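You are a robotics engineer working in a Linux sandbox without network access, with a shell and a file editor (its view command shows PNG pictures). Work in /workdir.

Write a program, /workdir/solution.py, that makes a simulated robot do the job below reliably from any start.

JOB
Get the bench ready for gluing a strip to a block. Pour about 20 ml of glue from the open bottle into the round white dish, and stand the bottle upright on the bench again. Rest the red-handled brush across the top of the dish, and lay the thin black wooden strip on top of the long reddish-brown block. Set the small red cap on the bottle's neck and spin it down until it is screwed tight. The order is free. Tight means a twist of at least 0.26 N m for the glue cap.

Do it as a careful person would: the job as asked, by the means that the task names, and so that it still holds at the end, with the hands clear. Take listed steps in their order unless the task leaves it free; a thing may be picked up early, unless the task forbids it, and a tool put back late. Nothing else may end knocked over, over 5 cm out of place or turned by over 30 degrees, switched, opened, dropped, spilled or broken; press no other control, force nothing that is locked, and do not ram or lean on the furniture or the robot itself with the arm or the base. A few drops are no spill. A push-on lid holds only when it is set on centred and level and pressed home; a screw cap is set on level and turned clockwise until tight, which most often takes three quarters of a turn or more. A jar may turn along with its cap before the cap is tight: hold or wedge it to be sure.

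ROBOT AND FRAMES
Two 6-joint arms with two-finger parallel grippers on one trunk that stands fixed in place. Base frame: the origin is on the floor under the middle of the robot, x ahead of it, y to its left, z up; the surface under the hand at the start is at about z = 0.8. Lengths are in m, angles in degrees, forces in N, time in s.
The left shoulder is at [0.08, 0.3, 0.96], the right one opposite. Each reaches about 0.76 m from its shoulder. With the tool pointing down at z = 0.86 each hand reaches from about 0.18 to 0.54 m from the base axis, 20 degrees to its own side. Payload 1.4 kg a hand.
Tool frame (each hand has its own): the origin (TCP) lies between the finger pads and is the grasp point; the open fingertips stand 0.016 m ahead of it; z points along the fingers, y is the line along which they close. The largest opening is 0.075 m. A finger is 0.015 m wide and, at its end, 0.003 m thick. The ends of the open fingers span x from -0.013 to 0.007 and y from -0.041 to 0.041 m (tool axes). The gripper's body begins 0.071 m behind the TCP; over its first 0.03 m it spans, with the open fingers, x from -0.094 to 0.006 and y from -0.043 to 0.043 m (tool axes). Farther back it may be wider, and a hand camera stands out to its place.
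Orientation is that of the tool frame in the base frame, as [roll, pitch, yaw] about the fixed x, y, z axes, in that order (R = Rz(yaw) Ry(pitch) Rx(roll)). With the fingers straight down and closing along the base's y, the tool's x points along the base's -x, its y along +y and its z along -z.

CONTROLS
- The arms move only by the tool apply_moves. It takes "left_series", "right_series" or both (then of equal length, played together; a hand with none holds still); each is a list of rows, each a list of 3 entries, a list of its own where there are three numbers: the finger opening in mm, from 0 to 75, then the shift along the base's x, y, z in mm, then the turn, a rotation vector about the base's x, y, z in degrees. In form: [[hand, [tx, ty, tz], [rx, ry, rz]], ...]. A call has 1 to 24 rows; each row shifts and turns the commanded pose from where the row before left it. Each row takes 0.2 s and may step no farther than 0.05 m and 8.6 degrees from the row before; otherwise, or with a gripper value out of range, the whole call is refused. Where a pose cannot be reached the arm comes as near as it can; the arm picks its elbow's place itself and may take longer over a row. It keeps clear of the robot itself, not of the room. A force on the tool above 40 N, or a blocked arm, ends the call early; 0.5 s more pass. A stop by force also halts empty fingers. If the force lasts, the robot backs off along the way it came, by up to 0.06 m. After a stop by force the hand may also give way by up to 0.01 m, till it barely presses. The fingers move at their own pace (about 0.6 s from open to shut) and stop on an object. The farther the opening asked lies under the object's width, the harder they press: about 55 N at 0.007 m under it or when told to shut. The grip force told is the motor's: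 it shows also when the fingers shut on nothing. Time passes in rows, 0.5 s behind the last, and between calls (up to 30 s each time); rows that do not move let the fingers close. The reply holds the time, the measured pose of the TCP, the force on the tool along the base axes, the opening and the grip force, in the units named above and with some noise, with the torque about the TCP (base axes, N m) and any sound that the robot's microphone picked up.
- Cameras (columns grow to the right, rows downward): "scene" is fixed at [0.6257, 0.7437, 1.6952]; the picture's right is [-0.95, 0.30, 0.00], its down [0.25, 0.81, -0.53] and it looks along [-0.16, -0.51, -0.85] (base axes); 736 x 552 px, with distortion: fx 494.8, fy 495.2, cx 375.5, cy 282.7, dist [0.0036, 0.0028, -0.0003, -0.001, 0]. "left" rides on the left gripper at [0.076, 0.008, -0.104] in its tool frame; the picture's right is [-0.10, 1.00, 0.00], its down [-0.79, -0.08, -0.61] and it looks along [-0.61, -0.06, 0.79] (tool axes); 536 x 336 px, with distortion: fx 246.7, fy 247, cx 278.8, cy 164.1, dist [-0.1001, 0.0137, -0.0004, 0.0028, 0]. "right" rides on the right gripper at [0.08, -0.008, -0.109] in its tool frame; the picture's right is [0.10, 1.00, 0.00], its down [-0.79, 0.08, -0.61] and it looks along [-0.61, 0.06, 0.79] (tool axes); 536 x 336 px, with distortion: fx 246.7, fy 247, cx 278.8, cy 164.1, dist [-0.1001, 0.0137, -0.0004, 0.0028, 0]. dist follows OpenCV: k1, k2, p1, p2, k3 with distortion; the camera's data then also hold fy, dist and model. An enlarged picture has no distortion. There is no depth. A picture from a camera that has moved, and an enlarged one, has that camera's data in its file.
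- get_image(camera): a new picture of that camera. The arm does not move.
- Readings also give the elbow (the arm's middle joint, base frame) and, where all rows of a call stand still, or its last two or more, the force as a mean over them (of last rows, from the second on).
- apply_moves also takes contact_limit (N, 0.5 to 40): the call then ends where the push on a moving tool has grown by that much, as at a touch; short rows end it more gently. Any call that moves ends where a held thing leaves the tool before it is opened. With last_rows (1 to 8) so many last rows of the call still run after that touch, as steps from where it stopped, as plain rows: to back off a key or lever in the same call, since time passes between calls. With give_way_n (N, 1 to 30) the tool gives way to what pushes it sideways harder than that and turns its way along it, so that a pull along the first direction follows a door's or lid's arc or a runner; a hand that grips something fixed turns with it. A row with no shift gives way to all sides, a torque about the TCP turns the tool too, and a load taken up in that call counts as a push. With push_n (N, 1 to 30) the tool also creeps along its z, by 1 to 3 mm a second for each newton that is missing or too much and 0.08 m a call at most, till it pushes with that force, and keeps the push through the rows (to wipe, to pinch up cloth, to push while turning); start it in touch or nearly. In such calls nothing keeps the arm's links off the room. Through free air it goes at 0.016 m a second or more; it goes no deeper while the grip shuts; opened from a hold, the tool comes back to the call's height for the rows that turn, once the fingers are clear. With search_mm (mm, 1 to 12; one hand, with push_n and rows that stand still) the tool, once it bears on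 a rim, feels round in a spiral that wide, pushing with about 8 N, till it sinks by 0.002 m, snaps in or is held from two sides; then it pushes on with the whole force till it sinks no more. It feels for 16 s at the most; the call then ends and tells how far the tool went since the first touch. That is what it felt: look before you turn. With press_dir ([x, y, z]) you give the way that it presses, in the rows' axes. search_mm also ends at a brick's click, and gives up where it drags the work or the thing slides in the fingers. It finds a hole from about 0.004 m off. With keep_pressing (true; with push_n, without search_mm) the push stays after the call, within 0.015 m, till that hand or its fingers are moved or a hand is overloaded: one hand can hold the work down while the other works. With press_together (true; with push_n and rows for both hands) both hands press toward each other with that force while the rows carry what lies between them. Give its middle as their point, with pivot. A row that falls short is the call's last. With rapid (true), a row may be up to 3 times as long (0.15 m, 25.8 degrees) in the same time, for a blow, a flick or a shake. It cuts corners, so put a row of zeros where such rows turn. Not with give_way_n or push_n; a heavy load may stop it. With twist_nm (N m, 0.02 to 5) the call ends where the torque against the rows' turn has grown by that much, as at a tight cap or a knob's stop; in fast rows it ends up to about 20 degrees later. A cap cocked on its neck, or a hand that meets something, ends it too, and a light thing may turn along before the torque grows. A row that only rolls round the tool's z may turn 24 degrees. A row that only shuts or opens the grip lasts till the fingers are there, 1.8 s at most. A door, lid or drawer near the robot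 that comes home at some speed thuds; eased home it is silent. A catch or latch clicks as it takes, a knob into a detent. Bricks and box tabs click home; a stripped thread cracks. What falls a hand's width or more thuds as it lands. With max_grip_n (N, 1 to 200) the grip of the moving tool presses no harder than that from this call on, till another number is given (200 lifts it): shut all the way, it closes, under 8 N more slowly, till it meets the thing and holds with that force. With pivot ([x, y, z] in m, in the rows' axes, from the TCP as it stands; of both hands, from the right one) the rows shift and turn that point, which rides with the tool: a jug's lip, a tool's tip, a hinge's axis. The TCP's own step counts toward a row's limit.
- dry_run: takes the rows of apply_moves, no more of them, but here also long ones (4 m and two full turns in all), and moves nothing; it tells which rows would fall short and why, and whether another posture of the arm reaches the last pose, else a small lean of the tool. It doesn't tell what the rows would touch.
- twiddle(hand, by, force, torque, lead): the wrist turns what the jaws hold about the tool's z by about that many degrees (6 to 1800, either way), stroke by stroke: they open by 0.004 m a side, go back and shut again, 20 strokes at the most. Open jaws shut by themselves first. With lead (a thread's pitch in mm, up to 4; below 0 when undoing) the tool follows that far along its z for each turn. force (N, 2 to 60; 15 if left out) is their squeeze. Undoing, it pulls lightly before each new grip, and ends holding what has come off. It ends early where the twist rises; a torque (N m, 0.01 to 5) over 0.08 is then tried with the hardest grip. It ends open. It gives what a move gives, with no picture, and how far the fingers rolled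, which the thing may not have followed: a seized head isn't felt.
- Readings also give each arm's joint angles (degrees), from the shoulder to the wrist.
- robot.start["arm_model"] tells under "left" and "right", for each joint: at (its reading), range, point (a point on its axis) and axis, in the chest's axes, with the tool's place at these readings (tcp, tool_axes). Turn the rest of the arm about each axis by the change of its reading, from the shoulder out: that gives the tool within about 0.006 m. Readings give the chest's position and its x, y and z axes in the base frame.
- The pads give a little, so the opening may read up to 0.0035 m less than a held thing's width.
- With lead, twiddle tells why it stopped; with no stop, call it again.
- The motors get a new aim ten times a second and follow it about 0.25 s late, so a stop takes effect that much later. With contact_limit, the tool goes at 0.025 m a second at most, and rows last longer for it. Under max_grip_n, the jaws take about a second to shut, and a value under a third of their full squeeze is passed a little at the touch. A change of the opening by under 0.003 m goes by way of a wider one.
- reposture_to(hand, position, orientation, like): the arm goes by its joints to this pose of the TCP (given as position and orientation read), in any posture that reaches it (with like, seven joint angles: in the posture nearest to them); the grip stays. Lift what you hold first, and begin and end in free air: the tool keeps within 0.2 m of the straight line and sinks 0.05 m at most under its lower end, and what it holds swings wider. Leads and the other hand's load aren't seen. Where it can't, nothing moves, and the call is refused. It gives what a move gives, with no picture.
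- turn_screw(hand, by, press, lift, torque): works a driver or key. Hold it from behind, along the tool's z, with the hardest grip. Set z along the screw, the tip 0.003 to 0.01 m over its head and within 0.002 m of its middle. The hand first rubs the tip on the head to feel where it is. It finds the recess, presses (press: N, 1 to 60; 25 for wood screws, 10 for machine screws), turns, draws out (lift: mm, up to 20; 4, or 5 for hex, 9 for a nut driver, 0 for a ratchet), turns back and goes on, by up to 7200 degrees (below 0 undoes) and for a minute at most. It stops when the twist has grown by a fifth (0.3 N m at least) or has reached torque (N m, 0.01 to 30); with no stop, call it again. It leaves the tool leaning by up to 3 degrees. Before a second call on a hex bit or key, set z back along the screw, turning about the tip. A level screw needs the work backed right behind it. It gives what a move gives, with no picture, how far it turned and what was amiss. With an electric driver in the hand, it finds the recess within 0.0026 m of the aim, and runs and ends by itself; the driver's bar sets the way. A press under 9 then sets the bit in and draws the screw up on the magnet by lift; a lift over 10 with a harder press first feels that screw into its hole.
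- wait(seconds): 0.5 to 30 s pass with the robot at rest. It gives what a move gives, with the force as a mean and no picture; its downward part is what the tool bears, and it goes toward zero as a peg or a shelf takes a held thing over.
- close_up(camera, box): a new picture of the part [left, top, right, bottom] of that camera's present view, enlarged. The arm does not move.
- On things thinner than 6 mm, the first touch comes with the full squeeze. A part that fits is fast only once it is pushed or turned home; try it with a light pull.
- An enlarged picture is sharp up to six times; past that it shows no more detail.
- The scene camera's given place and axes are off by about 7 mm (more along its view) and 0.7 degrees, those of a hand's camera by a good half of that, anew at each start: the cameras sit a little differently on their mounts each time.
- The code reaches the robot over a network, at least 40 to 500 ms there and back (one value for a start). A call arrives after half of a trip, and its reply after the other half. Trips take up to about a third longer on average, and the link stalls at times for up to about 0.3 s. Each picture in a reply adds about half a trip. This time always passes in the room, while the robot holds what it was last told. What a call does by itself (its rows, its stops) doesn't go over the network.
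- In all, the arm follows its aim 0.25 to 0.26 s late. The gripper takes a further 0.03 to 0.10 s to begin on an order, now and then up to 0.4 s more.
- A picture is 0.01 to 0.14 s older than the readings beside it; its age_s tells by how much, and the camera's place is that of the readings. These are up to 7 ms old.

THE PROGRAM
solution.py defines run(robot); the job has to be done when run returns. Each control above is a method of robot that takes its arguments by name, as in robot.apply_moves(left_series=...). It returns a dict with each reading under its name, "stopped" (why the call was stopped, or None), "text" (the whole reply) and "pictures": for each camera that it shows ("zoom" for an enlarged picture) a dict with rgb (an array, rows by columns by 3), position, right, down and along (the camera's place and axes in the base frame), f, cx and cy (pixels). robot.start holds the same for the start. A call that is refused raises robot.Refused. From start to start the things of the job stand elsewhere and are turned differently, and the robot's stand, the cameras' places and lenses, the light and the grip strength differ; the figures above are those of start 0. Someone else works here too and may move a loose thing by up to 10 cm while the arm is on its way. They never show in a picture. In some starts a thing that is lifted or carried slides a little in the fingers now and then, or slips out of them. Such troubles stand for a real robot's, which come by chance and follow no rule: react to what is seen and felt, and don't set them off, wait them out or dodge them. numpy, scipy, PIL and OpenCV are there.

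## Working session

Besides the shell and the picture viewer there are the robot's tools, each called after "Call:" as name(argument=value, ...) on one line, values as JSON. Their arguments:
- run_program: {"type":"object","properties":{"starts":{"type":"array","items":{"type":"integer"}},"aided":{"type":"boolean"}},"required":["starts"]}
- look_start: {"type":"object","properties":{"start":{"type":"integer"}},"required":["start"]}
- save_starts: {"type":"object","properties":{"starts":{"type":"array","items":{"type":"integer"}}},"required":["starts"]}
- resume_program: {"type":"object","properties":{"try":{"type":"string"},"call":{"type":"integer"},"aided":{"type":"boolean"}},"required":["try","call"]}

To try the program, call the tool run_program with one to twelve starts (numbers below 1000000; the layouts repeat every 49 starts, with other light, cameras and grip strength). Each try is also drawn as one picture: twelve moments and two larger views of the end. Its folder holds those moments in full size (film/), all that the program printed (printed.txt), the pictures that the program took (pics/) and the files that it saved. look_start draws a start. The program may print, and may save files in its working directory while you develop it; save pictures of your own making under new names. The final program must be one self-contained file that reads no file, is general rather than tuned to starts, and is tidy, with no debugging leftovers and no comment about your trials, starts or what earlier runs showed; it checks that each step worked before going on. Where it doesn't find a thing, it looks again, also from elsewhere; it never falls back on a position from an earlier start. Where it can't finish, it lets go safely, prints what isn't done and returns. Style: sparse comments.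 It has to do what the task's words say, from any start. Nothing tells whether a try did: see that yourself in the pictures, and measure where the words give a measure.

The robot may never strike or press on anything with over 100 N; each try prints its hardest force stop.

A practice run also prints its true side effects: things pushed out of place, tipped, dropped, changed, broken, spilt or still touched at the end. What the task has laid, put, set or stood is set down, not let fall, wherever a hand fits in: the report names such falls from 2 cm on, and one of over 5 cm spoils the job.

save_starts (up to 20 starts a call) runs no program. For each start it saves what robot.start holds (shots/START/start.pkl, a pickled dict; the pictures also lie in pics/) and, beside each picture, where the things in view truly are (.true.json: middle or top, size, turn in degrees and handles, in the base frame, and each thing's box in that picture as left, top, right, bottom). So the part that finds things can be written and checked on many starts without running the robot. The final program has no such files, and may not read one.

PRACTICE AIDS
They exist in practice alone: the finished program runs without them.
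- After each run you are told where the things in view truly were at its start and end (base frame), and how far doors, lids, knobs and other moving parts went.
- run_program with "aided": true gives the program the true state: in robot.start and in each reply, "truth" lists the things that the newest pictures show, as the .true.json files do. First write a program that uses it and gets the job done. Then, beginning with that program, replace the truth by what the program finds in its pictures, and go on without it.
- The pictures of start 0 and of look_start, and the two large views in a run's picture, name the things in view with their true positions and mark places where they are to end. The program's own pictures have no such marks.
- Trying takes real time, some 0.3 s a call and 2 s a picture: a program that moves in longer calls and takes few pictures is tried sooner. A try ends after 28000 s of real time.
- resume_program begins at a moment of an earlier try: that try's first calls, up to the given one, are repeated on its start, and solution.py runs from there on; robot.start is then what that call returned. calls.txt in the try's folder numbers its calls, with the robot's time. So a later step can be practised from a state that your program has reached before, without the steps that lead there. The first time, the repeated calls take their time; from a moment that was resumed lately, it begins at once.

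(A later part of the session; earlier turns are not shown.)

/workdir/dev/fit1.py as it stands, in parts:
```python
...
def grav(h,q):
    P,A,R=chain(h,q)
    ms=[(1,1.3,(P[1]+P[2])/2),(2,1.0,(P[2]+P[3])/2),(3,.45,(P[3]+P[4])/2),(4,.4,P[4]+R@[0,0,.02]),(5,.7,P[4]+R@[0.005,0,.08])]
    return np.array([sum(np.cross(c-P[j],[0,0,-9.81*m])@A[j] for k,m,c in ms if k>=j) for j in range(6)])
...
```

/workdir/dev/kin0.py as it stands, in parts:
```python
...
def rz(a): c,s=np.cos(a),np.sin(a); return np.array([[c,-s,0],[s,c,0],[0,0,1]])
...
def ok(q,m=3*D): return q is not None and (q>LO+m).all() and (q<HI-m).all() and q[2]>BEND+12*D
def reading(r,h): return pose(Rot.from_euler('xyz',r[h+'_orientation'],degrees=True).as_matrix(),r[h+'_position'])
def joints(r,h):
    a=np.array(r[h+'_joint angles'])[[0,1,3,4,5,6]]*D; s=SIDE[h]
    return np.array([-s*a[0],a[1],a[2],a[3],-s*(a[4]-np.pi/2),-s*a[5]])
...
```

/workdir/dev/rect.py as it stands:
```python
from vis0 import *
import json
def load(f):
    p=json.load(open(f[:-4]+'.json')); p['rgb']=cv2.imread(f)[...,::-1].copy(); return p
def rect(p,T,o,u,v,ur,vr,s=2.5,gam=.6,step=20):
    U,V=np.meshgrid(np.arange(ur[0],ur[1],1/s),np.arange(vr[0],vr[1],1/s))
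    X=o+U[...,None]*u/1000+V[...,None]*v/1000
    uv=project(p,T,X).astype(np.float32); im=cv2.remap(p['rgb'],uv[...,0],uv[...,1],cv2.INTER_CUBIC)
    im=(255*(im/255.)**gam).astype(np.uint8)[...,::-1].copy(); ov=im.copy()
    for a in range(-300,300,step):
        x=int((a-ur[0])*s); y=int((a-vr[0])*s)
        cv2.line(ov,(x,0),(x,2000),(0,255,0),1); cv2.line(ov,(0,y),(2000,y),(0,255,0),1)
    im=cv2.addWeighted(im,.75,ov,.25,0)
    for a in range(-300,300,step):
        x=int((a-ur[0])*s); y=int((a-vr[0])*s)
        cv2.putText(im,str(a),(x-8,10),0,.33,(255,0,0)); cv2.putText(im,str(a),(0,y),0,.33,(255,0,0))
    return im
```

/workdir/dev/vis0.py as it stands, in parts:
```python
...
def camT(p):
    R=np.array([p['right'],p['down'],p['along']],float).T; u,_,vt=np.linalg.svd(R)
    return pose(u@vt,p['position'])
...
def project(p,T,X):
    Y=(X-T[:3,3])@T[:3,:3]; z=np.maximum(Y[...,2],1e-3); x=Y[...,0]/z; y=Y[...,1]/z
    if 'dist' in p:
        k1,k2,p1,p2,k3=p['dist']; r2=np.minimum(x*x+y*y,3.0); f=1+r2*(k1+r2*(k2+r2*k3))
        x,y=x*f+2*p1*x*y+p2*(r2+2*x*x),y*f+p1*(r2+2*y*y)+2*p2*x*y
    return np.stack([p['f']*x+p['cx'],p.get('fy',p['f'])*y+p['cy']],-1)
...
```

View /workdir/dev/v.png

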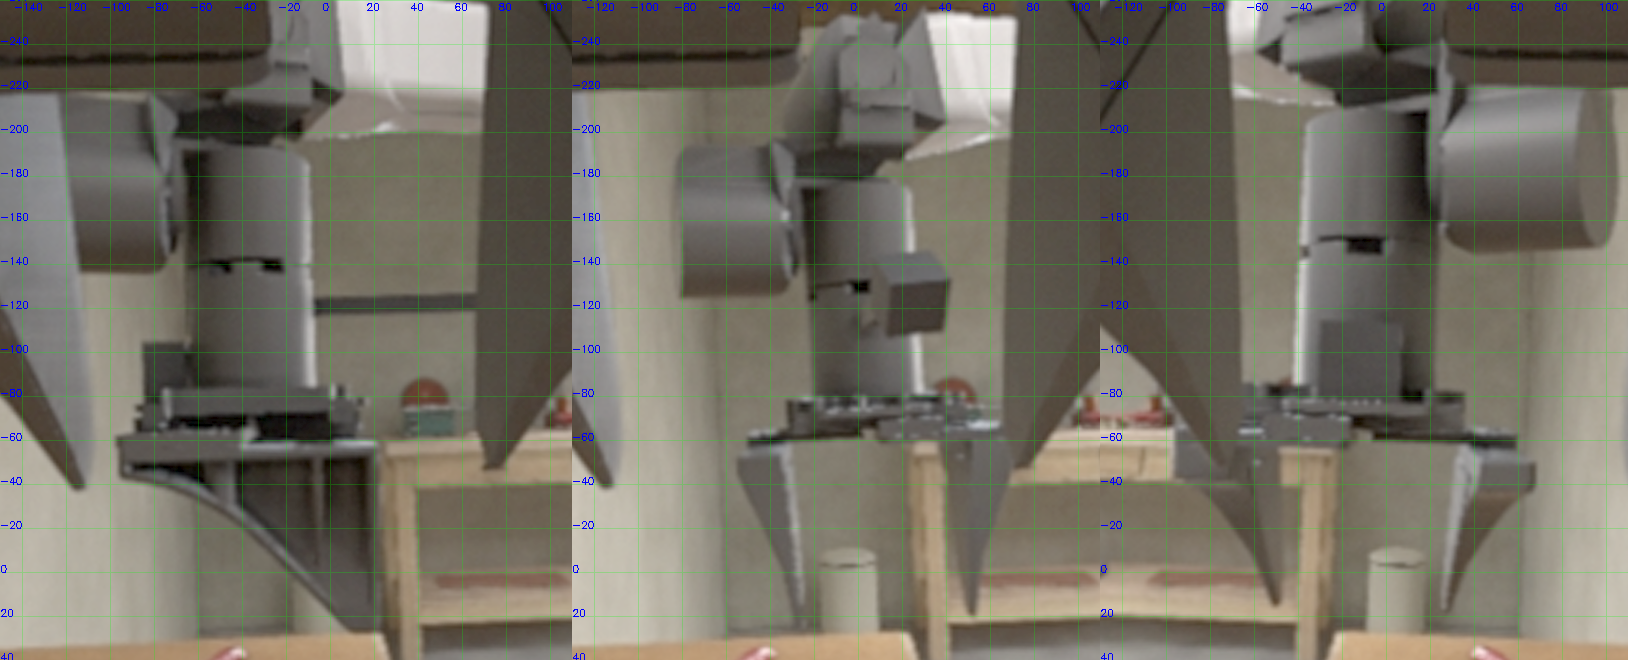

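View /workdir/dev/v2.png

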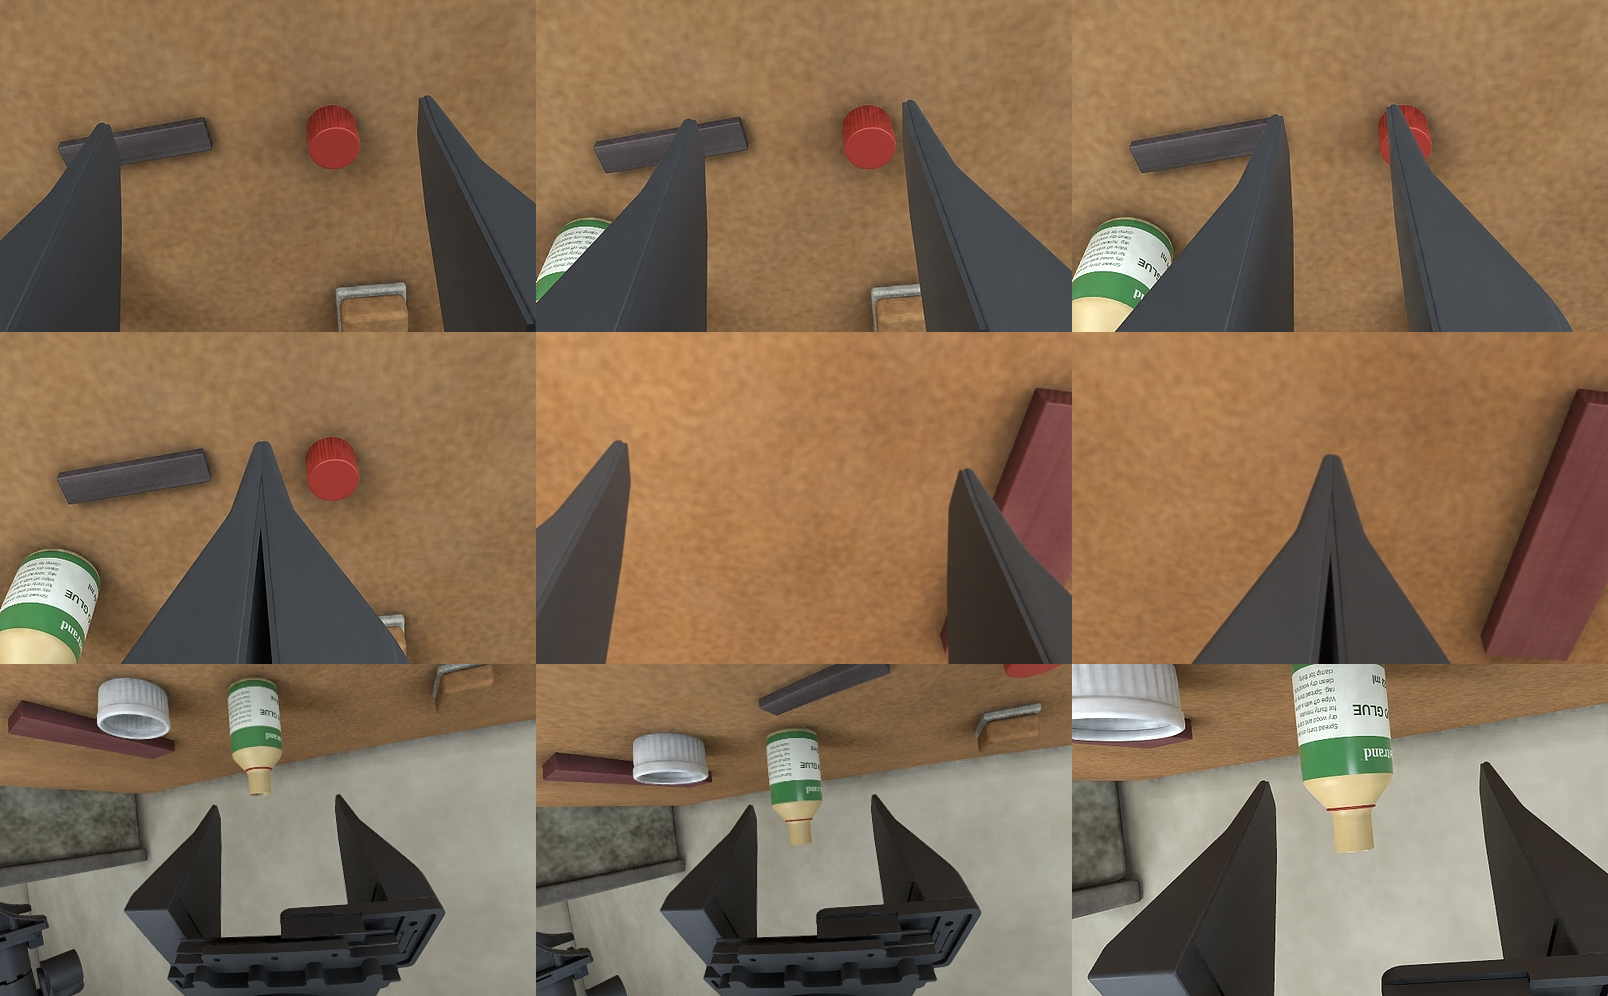

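```bash
cd /workdir/dev; ls -l --time-style=full-iso ../runs/005_start*/log.pkl ../runs/005_start*/solution.py | awk '{print $5,$7,$9}'; python3 - <<'E'
from rect import *
d='/workdir/runs/004_start0/pics/'
ims=[]
def side(p,c,ur,vr,s,step):
    T=camT(p); v=np.array(c)-T[:3,3]; u=np.cross([0,0,1],v); u/=np.linalg.norm(u)
    return rect(p,T,np.array(c),-u,np.array([0,0,-1.]),ur,vr,s,1,step)
p=load('/workdir/runs/006_start0/pics/047_zoom.png')
print(p['position'],p['along'])
p['position']=np.array(p['position'])+np.array(p['along'])*-.0165+np.array([-.003,0,0])
ims.append(side(p,[.593,.138,.8],(-50,50),(-130,10),5,10))
p=load(d+'010_zoom.png'); T=camT(p); a=-64*D
c=np.array([.536,.54,.81])-[.016-.003,-.02+.003,0]
im=rect(p,T,c,np.array([np.sin(a),-np.cos(a),0]),np.array([np.cos(a),np.sin(a),0]),(-40,40),(-100,100),3.5,.8,10); ims.append(im)
p=load(d+'009_zoom.png'); T=camT(p)
im=rect(p,T,np.array([.521-.015,.037+.019,.835]),np.array([-1.,0,0]),np.array([0,1.,0]),(-50,50),(-50,66.6),6,.8,10); ims.append(im)
cv2.imwrite('v.png',np.hstack([i[:700] for i in ims]))
E
```

```text
47510804 07:58:47.711990362 ../runs/005_start0/log.pkl
4544 07:51:27.636351636 ../runs/005_start0/solution.py
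47518729 07:58:57.915990792 ../runs/005_start1/log.pkl
4544 07:51:24.157813518 ../runs/005_start1/solution.py
[0.3872, 0.2609, 0.8893] [0.8821, -0.4683, 0.0521]
```

View /workdir/dev/v.png

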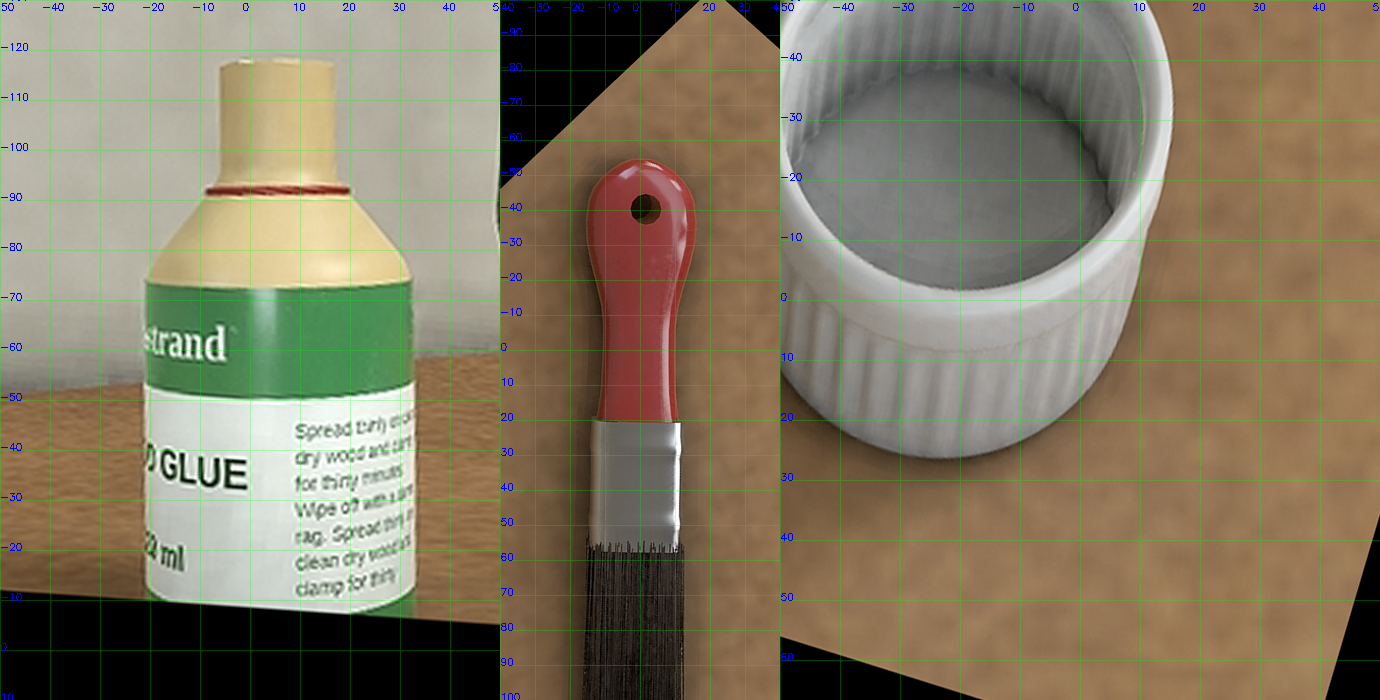

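```bash
cd /workdir/dev; cat > colors.py <<'E'
from vis0 import *
import json, collections
S=collections.defaultdict(list)
def feat(c): c=np.asarray(c,float)+4; return np.array([np.log(c[...,0]/c[...,1]),np.log(c[...,1]/c[...,2]),np.log(c.mean(-1))]).T
for s in range(40):
    d=pickle.load(open(f'/workdir/shots/{s}/start.pkl','rb'))
    for cam in('scene','left','right'):
        p=d['pictures'][cam]; T=camT(p); th=json.load(open(f'/workdir/shots/{s}/pics/000_{cam}.true.json'))['things']
        H,W=p['rgb'].shape[:2]; F=feat(cv2.GaussianBlur(p['rgb'],(0,0),.7).reshape(-1,3)).reshape(H,W,3)
        for t in th:
            if 'box' not in t: continue
            l,u,r,b=t['box']
            if l<3 or u<3 or r>W-3 or b>H-3: continue
            sz=np.array(t['size']); R=rz(t['yaw']*D); c=np.array(t['centre'])
            cor=np.array([[x,y,z] for x in(-.5,.5) for y in(-.5,.5) for z in(-.5,.5)])*sz@R.T+c
            uv=project(p,T,cor); off=np.array([l+r,u+b])/2-(uv.min(0)+uv.max(0))/2
            def samp(X):
                q=np.round(project(p,T,np.array(X))+off).astype(int); q=np.clip(q,0,[W-1,H-1]); return F[q[:,1],q[:,0]]
            ring=samp([[c[0]+.07*np.cos(a)*k,c[1]+.07*np.sin(a)*k,.8] for a in np.linspace(0,6.28,40) for k in(1,1.5,2)])
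            ring=ring[(ring[:,1]>.22)&(ring[:,0]>.08)]
            if len(ring)<40: continue
            ck=np.median(ring,0); v=T[:3,3]-c; v[2]=0; v/=np.linalg.norm(v); w=np.cross([0,0,1],v)
            n=t['name'].split()[-1] if 'felt' not in t['name'] else 'felt'; P={}
            top=lambda xs,z:[c+R@[x,0,z] for x in xs]
            if n=='block': P['block']=top(np.linspace(-.08,.08,9),.009)
            if n=='strip': P['strip']=top(np.linspace(-.03,.03,7),.003)
            if n=='cap': P['cap']=top([-.004,0,.004],.008)
            if n=='brush': P={'handle':top([-.05,-.04,-.03,-.02],.003),'ferrule':top([0,.01,.02],.005),'bristle':top([.04,.05,.06,.07],.003)}
            if n=='dish': P={'dishwall':[c+.034*(v*np.cos(a)+w*np.sin(a))+[0,0,.005] for a in(-.4,0,.4)],'dishin':[c+[0,0,.017]]}
            if n=='bottle': P={'green':[c+.0265*(v*np.cos(a)+w*np.sin(a))+[0,0,.004] for a in(-.6,-.3,0,.3,.6)],'cream':[c+.02*v+[0,0,.022]],'label':[c+.0265*(v*np.cos(a)+w*np.sin(a))+[0,0,-.025] for a in(-.6,-.3,0,.3,.6)]}
            if n=='felt': P['felt']=top([-.015,0,.015],.015)
            for k,X in P.items(): S[k,cam=='scene'].append(np.median(samp(X),0)-ck)
            S['cork',cam=='scene'].append(ck)
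for k in sorted(S):
    x=np.array(S[k]); print(k,len(x),'a',np.percentile(x[:,0],[10,25,50,75,95]),'b',np.percentile(x[:,1],[10,25,50,75,95]),'l',np.percentile(x[:,2],[10,25,50,75,95]))
E
python3 colors.py
python3 - <<'E'
from rect import *
import json
ims=[]
for s,(x0) in((2,0),(13,0),(34,0),(18,0)):
    d=pickle.load(open(f'/workdir/shots/{s}/start.pkl','rb')); p=d['pictures']['scene']; T=camT(p)
    b=[t for t in json.load(open(f'/workdir/shots/{s}/pics/000_scene.true.json'))['things'] if 'top' in t][0]['top']
    im=p['rgb'].copy()
    def line(A,B,c):
        q=project(p,T,np.array([A,B],float)).astype(int); cv2.line(im,tuple(q[0]),tuple(q[1]),c,1)
    y=b[1]-.62; x=b[0]+.29
    line([x,y,.8],[x,y+1.24,.8],(255,0,0)); line([x,y,.8],[x-.58,y,.8],(255,0,0))
    for z,c in((.9,(0,255,0)),(1.0,(0,255,255)),(1.1,(0,0,255))): line([x,y,z],[x-.58,y,z],c)
    line([x,y,.8],[x,y,1.1],(255,255,0)); line([x-.58,y,.8],[x-.58,y,1.1],(255,255,0))
    ims.append(im[:300]); print(s,b)
cv2.imwrite('v.png',np.vstack([np.hstack(ims[:2]),np.hstack(ims[2:])])[...,::-1])
E
```

```text
('block', False) 23 a [0.02 0.13 0.19 0.2  0.22] b [-0.41 -0.4  -0.4  -0.39 -0.37] l [-0.43 -0.35 -0.3  -0.26 -0.21]
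('block', True) 37 a [-0.07  0.09  0.14  0.18  0.22] b [-0.42 -0.42 -0.41 -0.4  -0.39] l [-0.36 -0.29 -0.22 -0.16  0.02]
('bristle', False) 29 a [-0.26 -0.24 -0.21 -0.19 -0.09] b [-0.42 -0.35 -0.3  -0.29 -0.13] l [-1.   -0.93 -0.69 -0.4  -0.14]
('bristle', True) 38 a [-0.27 -0.24 -0.21 -0.19 -0.15] b [-0.4  -0.36 -0.33 -0.3  -0.23] l [-1.39 -1.23 -0.93 -0.79 -0.34]
('cap', False) 35 a [-0.08  0.55  0.67  0.71  0.74] b [-0.36 -0.27 -0.24 -0.22 -0.19] l [-0.41 -0.3  -0.28 -0.24 -0.17]
('cap', True) 36 a [0.26 0.4  0.51 0.6  0.7 ] b [-0.4  -0.38 -0.32 -0.28 -0.23] l [-0.27 -0.19 -0.13 -0.05  0.1 ]
('cork', False) 197 a [0.23 0.25 0.28 0.3  0.33] b [0.36 0.38 0.41 0.44 0.47] l [4.45 4.54 4.66 4.76 4.87]
('cork', True) 270 a [0.21 0.24 0.27 0.29 0.34] b [0.35 0.38 0.41 0.44 0.48] l [4.21 4.42 4.58 4.7  4.89]
('cream', False) 10 a [-0.37 -0.29 -0.16 -0.12 -0.02] b [-0.4  -0.06 -0.03  0.03  0.1 ] l [-0.41 -0.28 -0.12  0.09  0.21]
('cream', True) 40 a [-0.19 -0.17 -0.15 -0.13 -0.11] b [-0.12 -0.09 -0.04 -0.02  0.02] l [0.16 0.2  0.31 0.38 0.54]
('dishin', False) 37 a [-0.32 -0.32 -0.3  -0.29 -0.09] b [-0.44 -0.43 -0.41 -0.39 -0.14] l [-0.43 -0.12  0.18  0.34  0.51]
('dishin', True) 39 a [-0.32 -0.31 -0.3  -0.29 -0.28] b [-0.41 -0.4  -0.39 -0.38 -0.34] l [-0.67 -0.48 -0.28 -0.18  0.13]
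('dishwall', False) 37 a [-0.3  -0.29 -0.27 -0.24 -0.23] b [-0.42 -0.4  -0.38 -0.36 -0.35] l [-0.11  0.18  0.39  0.51  0.69]
('dishwall', True) 39 a [-0.29 -0.26 -0.24 -0.2  -0.16] b [-0.4  -0.37 -0.34 -0.29 -0.22] l [-0.16  0.02  0.18  0.29  0.46]
('felt', False) 40 a [-0.03 -0.    0.    0.01  0.01] b [-0.02 -0.01  0.01  0.01  0.02] l [-0.12 -0.06 -0.02  0.01  0.06]
('felt', True) 40 a [-0.    0.    0.    0.01  0.01] b [-0.01 -0.01  0.    0.01  0.02] l [-0.04 -0.01 -0.01  0.01  0.05]
('ferrule', False) 29 a [-0.26 -0.25 -0.22 -0.13  0.66] b [-0.35 -0.31 -0.28 -0.27 -0.22] l [-0.28 -0.23 -0.06  0.2   0.31]
('ferrule', True) 38 a [-0.31 -0.29 -0.27 -0.26 -0.25] b [-0.42 -0.4  -0.36 -0.32 -0.29] l [-0.19 -0.05  0.1   0.34  0.78]
('green', False) 10 a [-0.32 -0.3  -0.28 -0.18  0.  ] b [-0.39 -0.37 -0.2  -0.01  0.03] l [-0.53 -0.45 -0.23  0.05  0.29]
('green', True) 40 a [-0.64 -0.53 -0.37 -0.24 -0.14] b [-0.26 -0.21 -0.06  0.06  0.19] l [-0.51 -0.31  0.05  0.23  0.53]
('handle', False) 29 a [-0.15  0.31  0.61  0.69  0.73] b [-0.37 -0.32 -0.31 -0.29 -0.2 ] l [-0.32 -0.27 -0.25 -0.16 -0.06]
('handle', True) 38 a [0.27 0.46 0.63 0.7  0.74] b [-0.44 -0.38 -0.36 -0.32 -0.3 ] l [-0.33 -0.28 -0.23 -0.13  0.19]
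('label', False) 10 a [-0.31 -0.3  -0.28 -0.19  0.  ] b [-0.41 -0.39 -0.16 -0.    0.03] l [-0.54 -0.47 -0.16 -0.06  0.58]
('label', True) 40 a [-0.31 -0.28 -0.24 -0.19 -0.12] b [-0.35 -0.32 -0.28 -0.21 -0.06] l [-0.15  0.02  0.2   0.37  0.52]
('strip', False) 23 a [-0.23 -0.21 -0.2  -0.19 -0.17] b [-0.4  -0.4  -0.39 -0.38 -0.36] l [-0.53 -0.52 -0.47 -0.44 -0.39]
('strip', True) 40 a [-0.25 -0.22 -0.21 -0.2  -0.18] b [-0.42 -0.4  -0.39 -0.38 -0.37] l [-0.5  -0.46 -0.41 -0.28 -0.06]
2 [0.64, 0.22, 0.8]
13 [0.49, -0.03, 0.8]
34 [0.64, 0.12, 0.8]
18 [0.59, 0.07, 0.8]
```

View /workdir/dev/v.png

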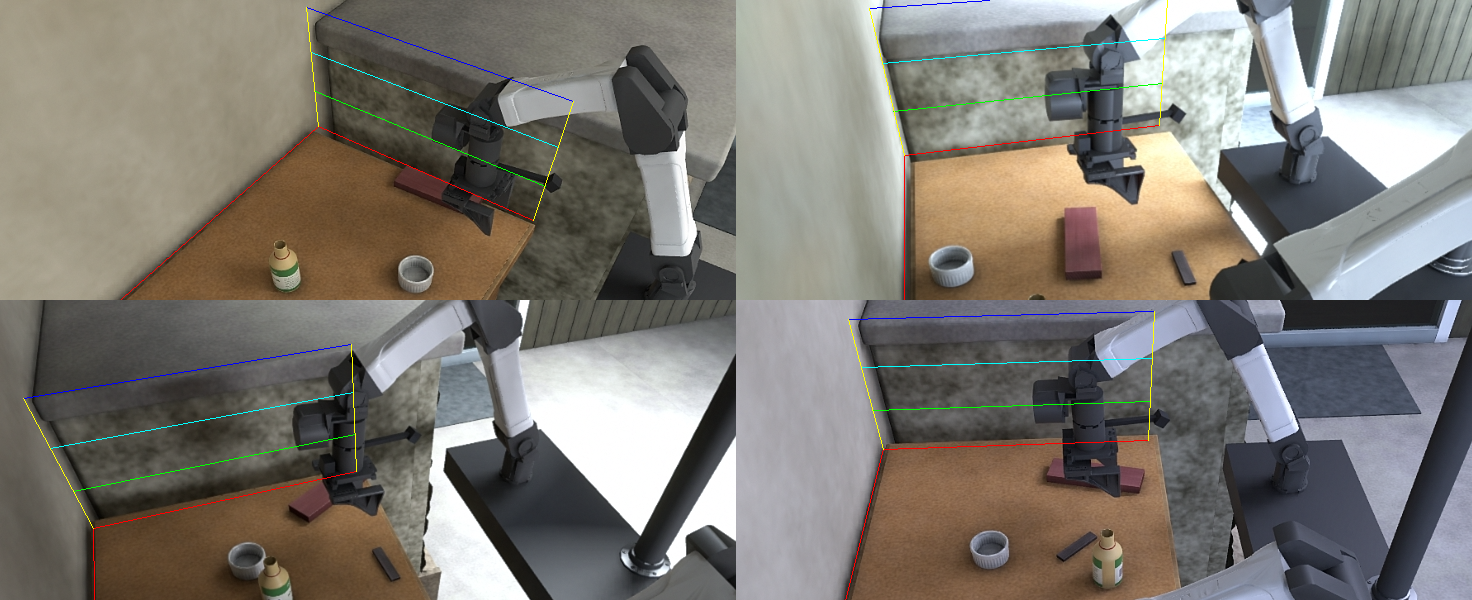

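```bash
mkdir -p /workdir/src; cd /workdir/src; cat > a_geom.py <<'E'
"""Pour glue into the dish, cap the bottle, lay the strip on the block and rest the brush on the dish.

The arms' readings are off by degrees, so the bench's cork is mapped first and every
hand picture is located on that map. Things are found by fitting their shapes to the pictures.
"""
import cv2
import numpy as np
from scipy.optimize import least_squares
from scipy.spatial.transform import Rotation

DEG = np.pi / 180
BENCH = 0.8
UP = np.array([0.0, 0.0, 1.0])


class Trouble(Exception):
    """A step could not be done as planned."""


# ---------------------------------------------------------------- geometry

def turn(axis, angle):
    angle = np.asarray(angle, float)
    i, j = (axis + 1) % 3, (axis + 2) % 3
    R = np.zeros(angle.shape + (3, 3))
    R[..., axis, axis] = 1
    R[..., i, i] = R[..., j, j] = np.cos(angle)
    R[..., j, i] = np.sin(angle)
    R[..., i, j] = -R[..., j, i]
    return R


def rx(angle):
    return turn(0, angle)


def ry(angle):
    return turn(1, angle)


def rz(angle):
    return turn(2, angle)


def pose(R=np.eye(3), p=(0, 0, 0)):
    R, p = np.asarray(R, float), np.asarray(p, float)
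    T = np.zeros(np.broadcast_shapes(R.shape[:-2], p.shape[:-1]) + (4, 4))
    T[..., :3, :3], T[..., :3, 3], T[..., 3, 3] = R, p, 1
    return T


def inv(T):
    R = np.swapaxes(T[..., :3, :3], -1, -2)
    return pose(R, -(R @ T[..., :3, 3:])[..., 0])


def carry(T, points):
    return np.asarray(points) @ np.swapaxes(T[..., :3, :3], -1, -2) + T[..., None, :3, 3]


def shifted(T, by):
    return pose(p=by) @ T


def rotvec(R):
    return Rotation.from_matrix(R).as_rotvec()


def spin(vector):
    return Rotation.from_rotvec(vector).as_matrix()


def nudge(x):
    return pose(spin(x[..., 3:]), x[..., :3])


def gap(A, B):
    """Distance and angle between poses."""
    trace = np.einsum("...ij,...ij", A[..., :3, :3], B[..., :3, :3])
    return (np.linalg.norm(A[..., :3, 3] - B[..., :3, 3], axis=-1),
            np.arccos(np.clip((trace - 1) / 2, -1, 1)))


def blend(A, B, t):
    t = np.asarray(t, float)[:, None]
    R = spin(t * rotvec(B[:3, :3] @ A[:3, :3].T)) @ A[:3, :3]
    return pose(R, A[:3, 3] + t * (B[:3, 3] - A[:3, 3]))


def standing(x, y, yaw=0.0, z=BENCH):
    x, y, z = np.broadcast_arrays(x, y, z)
    return pose(rz(yaw), np.stack([x, y, z], -1))


def heading(T):
    return np.arctan2(T[..., 1, 0], T[..., 0, 0])


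def lean(T):
    return np.arccos(np.clip(T[..., 2, 2], -1, 1))


def wrap(angle):
    return (angle + np.pi) % (2 * np.pi) - np.pi


def unit(v):
    return v / np.maximum(np.linalg.norm(v, axis=-1, keepdims=True), 1e-12)


def mesh(*axes):
    return [a.ravel() for a in np.meshgrid(*axes, indexing="ij")]


def pointing(azimuth, tilt, side=0.0):
    """Tool axes: fingers down, swung by tilt toward azimuth (camera behind for tilt > 0)."""
    return rz(azimuth) @ rx(side) @ ry(np.pi - np.asarray(tilt, float))


# ---------------------------------------------------------------- kinematics

SIDE = {"left": 1, "right": -1}
UPPER_ARM, FOREARM, WRIST, ELBOW_BEND = 0.264, 0.2522, 0.074, 13.76 * DEG
TOOL = np.array([0.044, 0.0, 0.1665])
LOW = np.array([-110, -85, 24, -88, -88, -118]) * DEG
HIGH = np.array([110, 115, 172, 88, 88, 118]) * DEG


def arm_base(hand):
    return np.array([0.06, 0.3 * SIDE[hand], 0.96])


def links(hand, q):
    """Shoulder, elbow, wrist pitch joint, wrist centre, wrist link axes and tool pose."""
    q = np.moveaxis(np.asarray(q, float), -1, 0)
    R = rz(q[0])
    shoulder = arm_base(hand) + 0.02 * R[..., 0]
    elbow = shoulder + UPPER_ARM * (R @ ry(q[1]))[..., 2]
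    pitch = elbow + FOREARM * (R @ ry(q[1] + q[2] - ELBOW_BEND))[..., 2]
    W = R @ ry(q[1] + q[2] + q[3])
    centre = pitch + WRIST * W[..., 2]
    R = W @ rx(q[4]) @ rz(q[5])
    return shoulder, elbow, pitch, centre, W, pose(R, centre + R @ TOOL)


def fk(hand, q):
    return links(hand, q)[-1]


def ik(hand, T):
    """Joint angles; out of reach, the elbow comes out straight and so beyond its limit."""
    w = T[..., :3, 3] - T[..., :3, :3] @ TOOL - arm_base(hand)
    q0 = np.arctan2(w[..., 1], w[..., 0])
    M = rz(-q0) @ T[..., :3, :3]
    s = np.arctan2(M[..., 0, 2], M[..., 2, 2])
    s = np.where(s < -np.pi / 2, s + 2 * np.pi, s)
    r = np.hypot(w[..., 0], w[..., 1]) - 0.02 - WRIST * np.sin(s)
    z = w[..., 2] - WRIST * np.cos(s)
    c = np.clip((r * r + z * z - UPPER_ARM ** 2 - FOREARM ** 2) / (2 * UPPER_ARM * FOREARM), -1, 1)
    e = np.arccos(c)
    q1 = np.arctan2(r, z) - np.arctan2(FOREARM * np.sin(e), UPPER_ARM + FOREARM * c)
    q2 = e + ELBOW_BEND
    return np.stack([q0, q1, q2, s - q1 - q2, -np.arcsin(np.clip(M[..., 1, 2], -1, 1)),
                     np.arctan2(M[..., 1, 0], M[..., 1, 1])], -1)


def slack(q):
    return np.minimum(q - LOW, HIGH - q).min(-1)


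def read_pose(reply, hand):
    R = Rotation.from_euler("xyz", reply[hand + "_orientation"], degrees=True).as_matrix()
    return pose(R, reply[hand + "_position"])


def read_joints(reply, hand):
    q = ik(hand, read_pose(reply, hand))
    if q[2] > ELBOW_BEND + 6 * DEG and abs(q[4]) < 84 * DEG:
        return q
    a, s = np.array(reply[hand + "_joint angles"])[[0, 1, 3, 4, 5, 6]] * DEG, -SIDE[hand]
    return np.array([s * a[0], a[1], a[2], a[3], s * (a[4] - np.pi / 2), s * a[5]])


E
cat > b_view.py <<'E'
# ---------------------------------------------------------------- pictures

def ramp(x, zero, one):
    return np.clip((x - zero) / (one - zero), 0, 1)


def sample(image, uv):
    flat = np.asarray(uv, np.float32).reshape(-1, 2)
    count = len(flat)
    flat = np.vstack([flat, np.zeros((-count % 512 or 512, 2), np.float32)]).reshape(-1, 512, 2)
    out = cv2.remap(image, flat, None, cv2.INTER_LINEAR, borderMode=cv2.BORDER_REPLICATE)
    return out.reshape((-1,) + image.shape[2:])[:count].reshape(uv.shape[:-1] + image.shape[2:])


def fill(shape, polygons):
    mask = np.zeros(shape, np.uint8)
    for polygon in polygons:
        points = np.clip(polygon, -2e4, 2e4).astype(np.float32)
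        cv2.fillConvexPoly(mask, np.round(cv2.convexHull(points) * 8).astype(np.int32), 1, shift=3)
    return mask


def grow(mask, pixels):
    size = 2 * abs(int(pixels)) + 1
    kernel = cv2.getStructuringElement(cv2.MORPH_ELLIPSE, (size, size))
    return (cv2.dilate if pixels > 0 else cv2.erode)(mask.astype(np.uint8), kernel) > 0


def camera_pose(picture):
    u, _, vt = np.linalg.svd(np.array([picture["right"], picture["down"], picture["along"]], float).T)
    return pose(u @ vt, picture["position"])


class View:
    """A picture with its lens and the best estimate of where it was taken."""

    def __init__(self, picture, T, cork=None):
        self.rgb = np.asarray(picture["rgb"])
        self.shape = self.rgb.shape[:2]
        self.f = np.array([picture["f"], picture.get("fy", picture["f"])], float)
        self.c = np.array([picture["cx"], picture["cy"]], float)
        self.dist = np.array(picture.get("dist", np.zeros(5)), float)
        self.T = T
        self.hidden = np.zeros(self.shape, bool)
        self.located = False
        smooth = cv2.GaussianBlur(self.rgb.astype(np.float32), (0, 0), 0.8) + 4
        self.tone = np.dstack([np.log(smooth[..., 0] / smooth[..., 1]), np.log(smooth[..., 1] / smooth[..., 2]),
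                               np.log(smooth.mean(-1))])
        self.cork = self.cork_tone() if cork is None else cork
        self.maps = {}

    def cork_tone(self):
        tone = self.tone[::3, ::3].reshape(-1, 3)
        tone = tone[(tone[:, 0] > 0.05) & (tone[:, 0] < 0.5) & (tone[:, 1] > 0.24) & (tone[:, 1] < 0.7)]
        return np.median(tone, 0) if len(tone) > 300 else np.array([0.27, 0.41, 4.6], np.float32)

    def colour(self, name):
        """How much each pixel looks like a material, judged against the cork."""
        if name not in self.maps:
            self.maps[name] = COLOURS[name](*np.moveaxis(self.tone - self.cork, -1, 0)).astype(np.float32)
        return self.maps[name]

    def project(self, points):
        local = (np.asarray(points) - self.T[:3, 3]) @ self.T[:3, :3]
        depth = np.maximum(local[..., 2], 1e-3)
        x, y = local[..., 0] / depth, local[..., 1] / depth
        if self.dist.any():
            k1, k2, p1, p2, k3 = self.dist
            r2 = np.minimum(x * x + y * y, 3.0)
            k = 1 + r2 * (k1 + r2 * (k2 + r2 * k3))
            u, v = np.clip(x, -2, 2), np.clip(y, -2, 2)
            x, y = x * k + 2 * p1 * u * v + p2 * (r2 + 2 * u * u), y * k + p1 * (r2 + 2 * v * v) + 2 * p2 * u * v
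        return np.stack([x, y], -1) * self.f + self.c

    def rays(self, uv):
        xy = (np.asarray(uv, float).reshape(-1, 1, 2) - self.c) / self.f
        if self.dist.any():
            xy = cv2.undistortPoints(xy, np.eye(3), self.dist)
        return np.c_[xy[:, 0], np.ones(len(xy))]

    def inside(self, uv, border=1):
        return ((uv >= border) & (uv <= np.array(self.shape[::-1]) - 1 - border)).all(-1)

    def shows(self, uv, border=1):
        pixel = np.clip(np.round(uv), 0, np.array(self.shape[::-1]) - 1).astype(int)
        return self.inside(uv, border) & ~self.hidden[pixel[..., 1], pixel[..., 0]]

    def scale(self, point):
        """Pixels per metre at a point."""
        return self.f[0] / max((point - self.T[:3, 3]) @ self.T[:3, 2], 0.03)


def on_plane(T, rays, z=BENCH):
    d = rays @ T[:3, :3].T
    return T[:3, 3] + d * ((z - T[2, 3]) / np.minimum(d[:, 2], -1e-3))[:, None]


COLOURS = {
    "cork": lambda a, b, l: ramp(abs(a), 0.13, 0.07) * ramp(b, -0.22, -0.12) * ramp(b, 0.3, 0.2),
    "red": lambda a, b, l: ramp(a, 0.16, 0.36) * ramp(b, -0.05, -0.14),
    "maroon": lambda a, b, l: ramp(a, -0.17, -0.07) * ramp(a, 0.45, 0.32) * ramp(b, -0.2, -0.3),
    "dark": lambda a, b, l: ramp(a, -0.04, -0.13) * ramp(b, -0.14, -0.26) * ramp(l, 0.3, 0.0),
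    "black": lambda a, b, l: ramp(a, -0.02, -0.1) * ramp(b, -0.08, -0.18) * ramp(l, -0.1, -0.5),
    "grey": lambda a, b, l: ramp(a, -0.06, -0.15) * ramp(a, -0.5, -0.42) * ramp(b, -0.12, -0.22),
    "green": lambda a, b, l: ramp(a, -0.38, -0.52) * ramp(b, -0.42, -0.3),
    "label": lambda a, b, l: ramp(a, -0.08, -0.17),
    "cream": lambda a, b, l: ramp(a, -0.04, -0.1) * ramp(a, -0.36, -0.26) * ramp(b, -0.26, -0.16),
}


class BenchMap:
    """The cork's grain seen from above, a millimetre to a cell."""
    ORIGIN, CELL, SHAPE = np.array([0.1, -0.8]), 0.001, (900, 1720)
    HALF = 17

    def __init__(self):
        self.grain = np.zeros(self.SHAPE, np.float32)
        self.known = np.zeros(self.SHAPE, bool)

    def flatten(self, view, reach):
        height, width = view.shape
        u, v = mesh(np.linspace(0, width - 1, 12), np.linspace(0, height - 1, 12))
        seen = on_plane(view.T, view.rays(np.c_[u, v]))[:, :2]
        seen = np.clip(seen, view.T[:2, 3] - reach, view.T[:2, 3] + reach)
        low = np.clip((seen.min(0) - self.ORIGIN) / self.CELL, 0, np.array(self.SHAPE) - 60).astype(int)
        high = np.clip((seen.max(0) - self.ORIGIN) / self.CELL, low + 60, self.SHAPE).astype(int)
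        i, j = np.mgrid[low[0]:high[0], low[1]:high[1]]
        points = np.dstack([self.ORIGIN[0] + i * self.CELL, self.ORIGIN[1] + j * self.CELL, np.full(i.shape, BENCH)])
        uv = view.project(points).astype(np.float32)
        away = points - view.T[:3, 3]
        distance = np.linalg.norm(away, axis=-1)
        good = view.inside(uv) & (distance < reach) & (-away[..., 2] > 0.24 * distance)
        cork = cv2.GaussianBlur(view.colour("cork") * ~view.hidden, (0, 0), 1)
        weight = grow(good & (cv2.remap(cork, uv, None, cv2.INTER_LINEAR) > 0.6), -3).astype(np.float32)
        fine = max(view.scale(points[good].mean(0)) * self.CELL if good.any() else 1, 0.6)
        light = cv2.GaussianBlur(np.log(view.rgb.sum(-1, dtype=np.float32) + 10), (0, 0), 0.5 * fine)
        light = cv2.remap(light, uv, None, cv2.INTER_LINEAR)

        def mean(image, sigma):
            return cv2.GaussianBlur(image * weight, (0, 0), sigma) / (cv2.GaussianBlur(weight, (0, 0), sigma) + 1e-3)
        grain = mean(light, 1) - mean(light, 5)
        return low, grain / (np.sqrt(mean(grain * grain, 7)) + 2e-3) * weight, weight > 0

    def add(self, view, reach):
        (i, j), grain, good = self.flatten(view, reach)
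        area = np.s_[i:i + grain.shape[0], j:j + grain.shape[1]]
        fresh = good & ~self.known[area]
        self.grain[area][fresh] = grain[fresh]
        self.known[area] |= good

    def match(self, view, search):
        """Rays of the view and the map's points that show the same grain."""
        low, grain, good = self.flatten(view, 0.5)
        h, far = self.HALF, self.HALF + search
        cover = cv2.blur(good.astype(np.float32), (2 * h + 1, 2 * h + 1), borderType=cv2.BORDER_CONSTANT)
        stride = int(np.clip(np.sqrt((cover > 0.8).sum() / 90), 9, 40))
        pairs = []
        for i, j in np.argwhere(cover[::stride, ::stride] > 0.8) * stride:
            m, n = low + (i, j)
            if min(i, j) < h or i + h >= good.shape[0] or j + h >= good.shape[1]:
                continue
            if min(m, n) < far or m + far >= self.SHAPE[0] or n + far >= self.SHAPE[1]:
                continue
            c = cv2.matchTemplate(self.grain[m - far:m + far + 1, n - far:n + far + 1] + 1e-2,
                                  grain[i - h:i + h + 1, j - h:j + h + 1], cv2.TM_CCORR_NORMED)
            _, peak, _, (x, y) = cv2.minMaxLoc(c)
            if peak > 0.5 and 0 < x < 2 * search and 0 < y < 2 * search:
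                dy = 0.5 * (c[y - 1, x] - c[y + 1, x]) / min(c[y - 1, x] - 2 * peak + c[y + 1, x], -1e-6)
                dx = 0.5 * (c[y, x - 1] - c[y, x + 1]) / min(c[y, x - 1] - 2 * peak + c[y, x + 1], -1e-6)
                pairs.append([m, n, m + y + dy - search, n + x + dx - search])
        if len(pairs) < 10:
            return None
        here, there = (self.ORIGIN + np.array(pairs).reshape(-1, 2, 2) * self.CELL).transpose(1, 0, 2)
        inliers = cv2.findHomography(here, there, cv2.RANSAC, 0.0025 if search > 8 else 0.001, maxIters=4000)[1]
        if inliers is None or inliers.sum() < max(10, 0.3 * len(here)):
            return None
        keep = inliers[:, 0] > 0
        here, there = (np.c_[p[keep], np.full(keep.sum(), BENCH)] for p in (here, there))
        rays = (here - view.T[:3, 3]) @ view.T[:3, :3]
        return rays / rays[:, 2:], there

    def locate(self, view, search):
        """Correct the view's pose; returns the matches, or None and leaves it as it was."""
        guess = view.T
        trust = np.repeat([0.2 / (search * self.CELL), 0.07 / (search * self.CELL)], 3)
        for radius in (search, 5) if search < 20 else (search, 8, 4):
            found = self.match(view, radius)
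            if found is None:
                view.T = guess
                return None
            rays, points = found
            fit = least_squares(lambda x: np.r_[(on_plane(guess @ nudge(x), rays) - points)[:, :2].ravel() * 1e3,
                                                x * trust * 10], np.zeros(6), x_scale=0.01, loss="soft_l1", f_scale=0.5)
            view.T = guess @ nudge(fit.x)
        view.located = True
        return found


E
cat > /workdir/dev/lib.py <<'E'
import glob, pickle, json, time, sys
import numpy as np
np.set_printoptions(precision=2,suppress=True,linewidth=200)
for _f in sorted(glob.glob('/workdir/src/[a-y]_*.py')): exec(compile(open(_f).read(),_f,'exec'))
E
cd ../dev; cat > ba1.py <<'E'
from lib import *
for run in sys.argv[1:]:
    st,log=pickle.load(open(f'/workdir/runs/{run}/log.pkl','rb'))
    M=BenchMap(); t=time.time(); cork=None
    for n,k,r,l,c in log:
        if n=='get_image' and k['camera']=='scene': p=r['pictures']['scene']; S=camera_pose(p); cork=View(p,S).cork
        if n=='close_up': M.add(View(r['pictures']['zoom'],S,cork),3)
    print('map',time.time()-t); out=[]
    for n,k,r,l,c in log:
        if n=='get_image' and k['camera']!='scene':
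            h=k['camera']; p=r['pictures'][h]; v=View(p,camera_pose(p)); f=M.locate(v,55)
            if f is None: print('fail'); continue
            out.append(dict(h=h,q=read_joints(l,h),C=camera_pose(p),E=read_pose(l,h),rays=f[0],pts=f[1],T=v.T,cmd=c[h]))
    print(len(out),time.time()-t); pickle.dump((S,out),open(f'ba_{run}.pkl','wb'))
E
python3 ba1.py 005_start0 005_start1
cat > ba2.py <<'E'
from lib import *
for run in sys.argv[1:]:
    S,out=pickle.load(open(f'ba_{run}.pkl','rb'))
    # step 1: scene pose from the pictures alone (free hand poses)
    def pts(x,o): 
        r=(o['pts']-S[:3,3])@S[:3,:3]; return on_plane(S@nudge(x),r)
    def pnp(o,P):
        s=least_squares(lambda x:(on_plane(o['T']@nudge(x),o['rays'])-P)[:,:2].ravel()*1e3,np.zeros(6),x_scale=.01); return o['T']@nudge(s.x),s.fun
    mounts={h:inv([o for o in out if o['h']==h][0]['E'])@[o for o in out if o['h']==h][0]['C'] for h in SIDE}
    for o in out:
        o['T0'],f=pnp(o,o['pts']); o['J']=[]
        for i in range(6):
            x=np.zeros(6);x[i]=.01; T,g=pnp(o,pts(x,o)); d=inv(o['T0'])@T; o['J'].append(np.r_[d[:3,3],rotvec(d[:3,:3]),g-f]/.01)
        o['J']=np.array(o['J']).T; o['f']=f
    def model(x,o):
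        y=x[6+12*(o['h']=='right'):]; return fk(o['h'],o['q']+y[:6])@mounts[o['h']]@nudge(y[6:12])
    def meas(x,o): return o['T0']@nudge(o['J'][:6]@x[:6])
    def res(x):
        r=[];e=[]
        for o in out:
            d=inv(model(x,o))@meas(x,o); r+=[d[:3,3]*1000,rotvec(d[:3,:3])*400]; e.append((o['f']+o['J'][6:]@x[:6])*1.0)
        return np.concatenate(r+e+[x*20])
    s=least_squares(res,np.zeros(30),x_scale=.01); x=s.x
    print(run,'scene',x[:3]*1000,x[3:6]/DEG,'pix rms',s.fun[len(out)*6:-30].std())
    for k,h in enumerate(SIDE):
        y=x[6+12*k:]; print(h,'off',y[:6]/DEG,'mount',y[6:9]*1000,y[9:12]/DEG)
        O=[o for o in out if o['h']==h]
        dq=np.array([ik(h,meas(x,o)@inv(mounts[h]@nudge(y[6:12])))-o['q']-y[:6] for o in O])/DEG
        dp=np.array([(meas(x,o)@inv(mounts[h]@nudge(y[6:12])))[:3,3]-fk(h,o['q']+y[:6])[:3,3] for o in O])*1000
        sg=np.sign([o['q']-ik(h,o['cmd']) for o in O])
        print('   dq sd',dq.std(0),'vs lag sign',(dq*(sg-sg.mean(0))).mean(0),'tcp sd',dp.std(0))
        Q=np.array([o['q'] for o in O])
        def J(o): 
            E=fk(h,o['q']); return np.array([np.r_[(fk(h,o['q']+1e-4*np.eye(6)[j])-E)[:3,3],rotvec(fk(h,o['q']+1e-4*np.eye(6)[j])[:3,:3]@E[:3,:3].T)]/1e-4 for j in range(6)]).T
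        from fit1 import grav
        G=np.array([grav(h,o['q']) for o in O]); print('   grav corr',[round(np.corrcoef(G[:,j],dq[:,j])[0,1],2) for j in range(1,6)], 'slope',[round(np.polyfit(G[:,j],dq[:,j],1)[0],2) for j in range(1,6)],'G range',G.min(0),G.max(0))
E
python3 ba2.py 005_start0 005_start1
```

```text
map 0.5257885456085205
60 20.35797929763794
map 0.3677842617034912
60 19.881309747695923
005_start0 scene [-2.6   6.3  -4.96] [-0.13  0.59  0.36] pix rms 0.1371637542840389
left off [-0.28 -0.2   0.55 -0.02 -0.26  0.21] mount [  1.54   0.72 -16.5 ] [-0.07  0.06  0.29]
   dq sd [0.11 0.16 0.2  0.16 0.15 0.08] vs lag sign [ 0.05 -0.03 -0.   -0.04 -0.    0.02] tcp sd [0.42 0.8  0.63]
   grav corr [np.float64(0.53), np.float64(-0.0), np.float64(0.47), np.float64(0.07), np.float64(0.53)] slope [np.float64(0.06), np.float64(-0.0), np.float64(0.41), np.float64(0.07), np.float64(2.88)] G range [ 0.    5.86  5.13  0.24 -0.29 -0.02] [ 0.   11.3   6.03  0.96  0.31  0.02]
right off [-0.66  0.11  0.34  1.03 -1.31 -1.73] mount [-1.56 -4.61 -1.75] [-0.22  1.38 -1.1 ]
   dq sd [0.11 0.19 0.26 0.2  0.25 0.11] vs lag sign [ 0.05 -0.04 -0.08 -0.04  0.05  0.05] tcp sd [0.6  0.93 0.85]
   grav corr [np.float64(0.45), np.float64(-0.24), np.float64(0.2), np.float64(0.09), np.float64(0.13)] slope [np.float64(0.05), np.float64(-0.26), np.float64(0.18), np.float64(0.12), np.float64(1.0)] G range [ 0.    4.75  4.96  0.1  -0.31 -0.02] [ 0.   11.5   5.89  0.96  0.31  0.02]
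005_start1 scene [ -0.25   1.6  -21.35] [-0.33  1.13  0.78] pix rms 0.15313309403385478
left off [-1.9   0.4  -0.69 -1.22 -3.22  1.09] mount [ 0.36  1.03 -2.43] [ 0.16 -0.76  0.79]
   dq sd [0.18 0.72 1.38 0.68 0.18 0.13] vs lag sign [ 0.08 -0.21 -0.42 -0.19  0.1   0.05] tcp sd [1.41 0.89 0.51]
   grav corr [np.float64(0.52), np.float64(0.4), np.float64(0.04), np.float64(0.6), np.float64(0.29)] slope [np.float64(0.25), np.float64(2.36), np.float64(0.17), np.float64(0.68), np.float64(2.64)] G range [ 0.    5.83  5.15  0.24 -0.29 -0.02] [ 0.   11.21  6.02  0.95  0.31  0.02]
right off [-0.05  0.37 -0.52  0.57  1.64 -1.41] mount [-3.91 -1.74  0.27] [-0.62  1.33 -0.71]
   dq sd [0.14 0.73 1.36 0.7  0.24 0.13] vs lag sign [ 0.02 -0.26 -0.47 -0.13  0.08  0.01] tcp sd [1.27 0.79 0.69]
   grav corr [np.float64(0.59), np.float64(0.33), np.float64(0.23), np.float64(0.28), np.float64(0.05)] slope [np.float64(0.25), np.float64(1.9), np.float64(0.74), np.float64(0.37), np.float64(0.43)] G range [ 0.    4.74  5.04  0.1  -0.31 -0.02] [ 0.   11.47  5.89  0.96  0.31  0.02]
```

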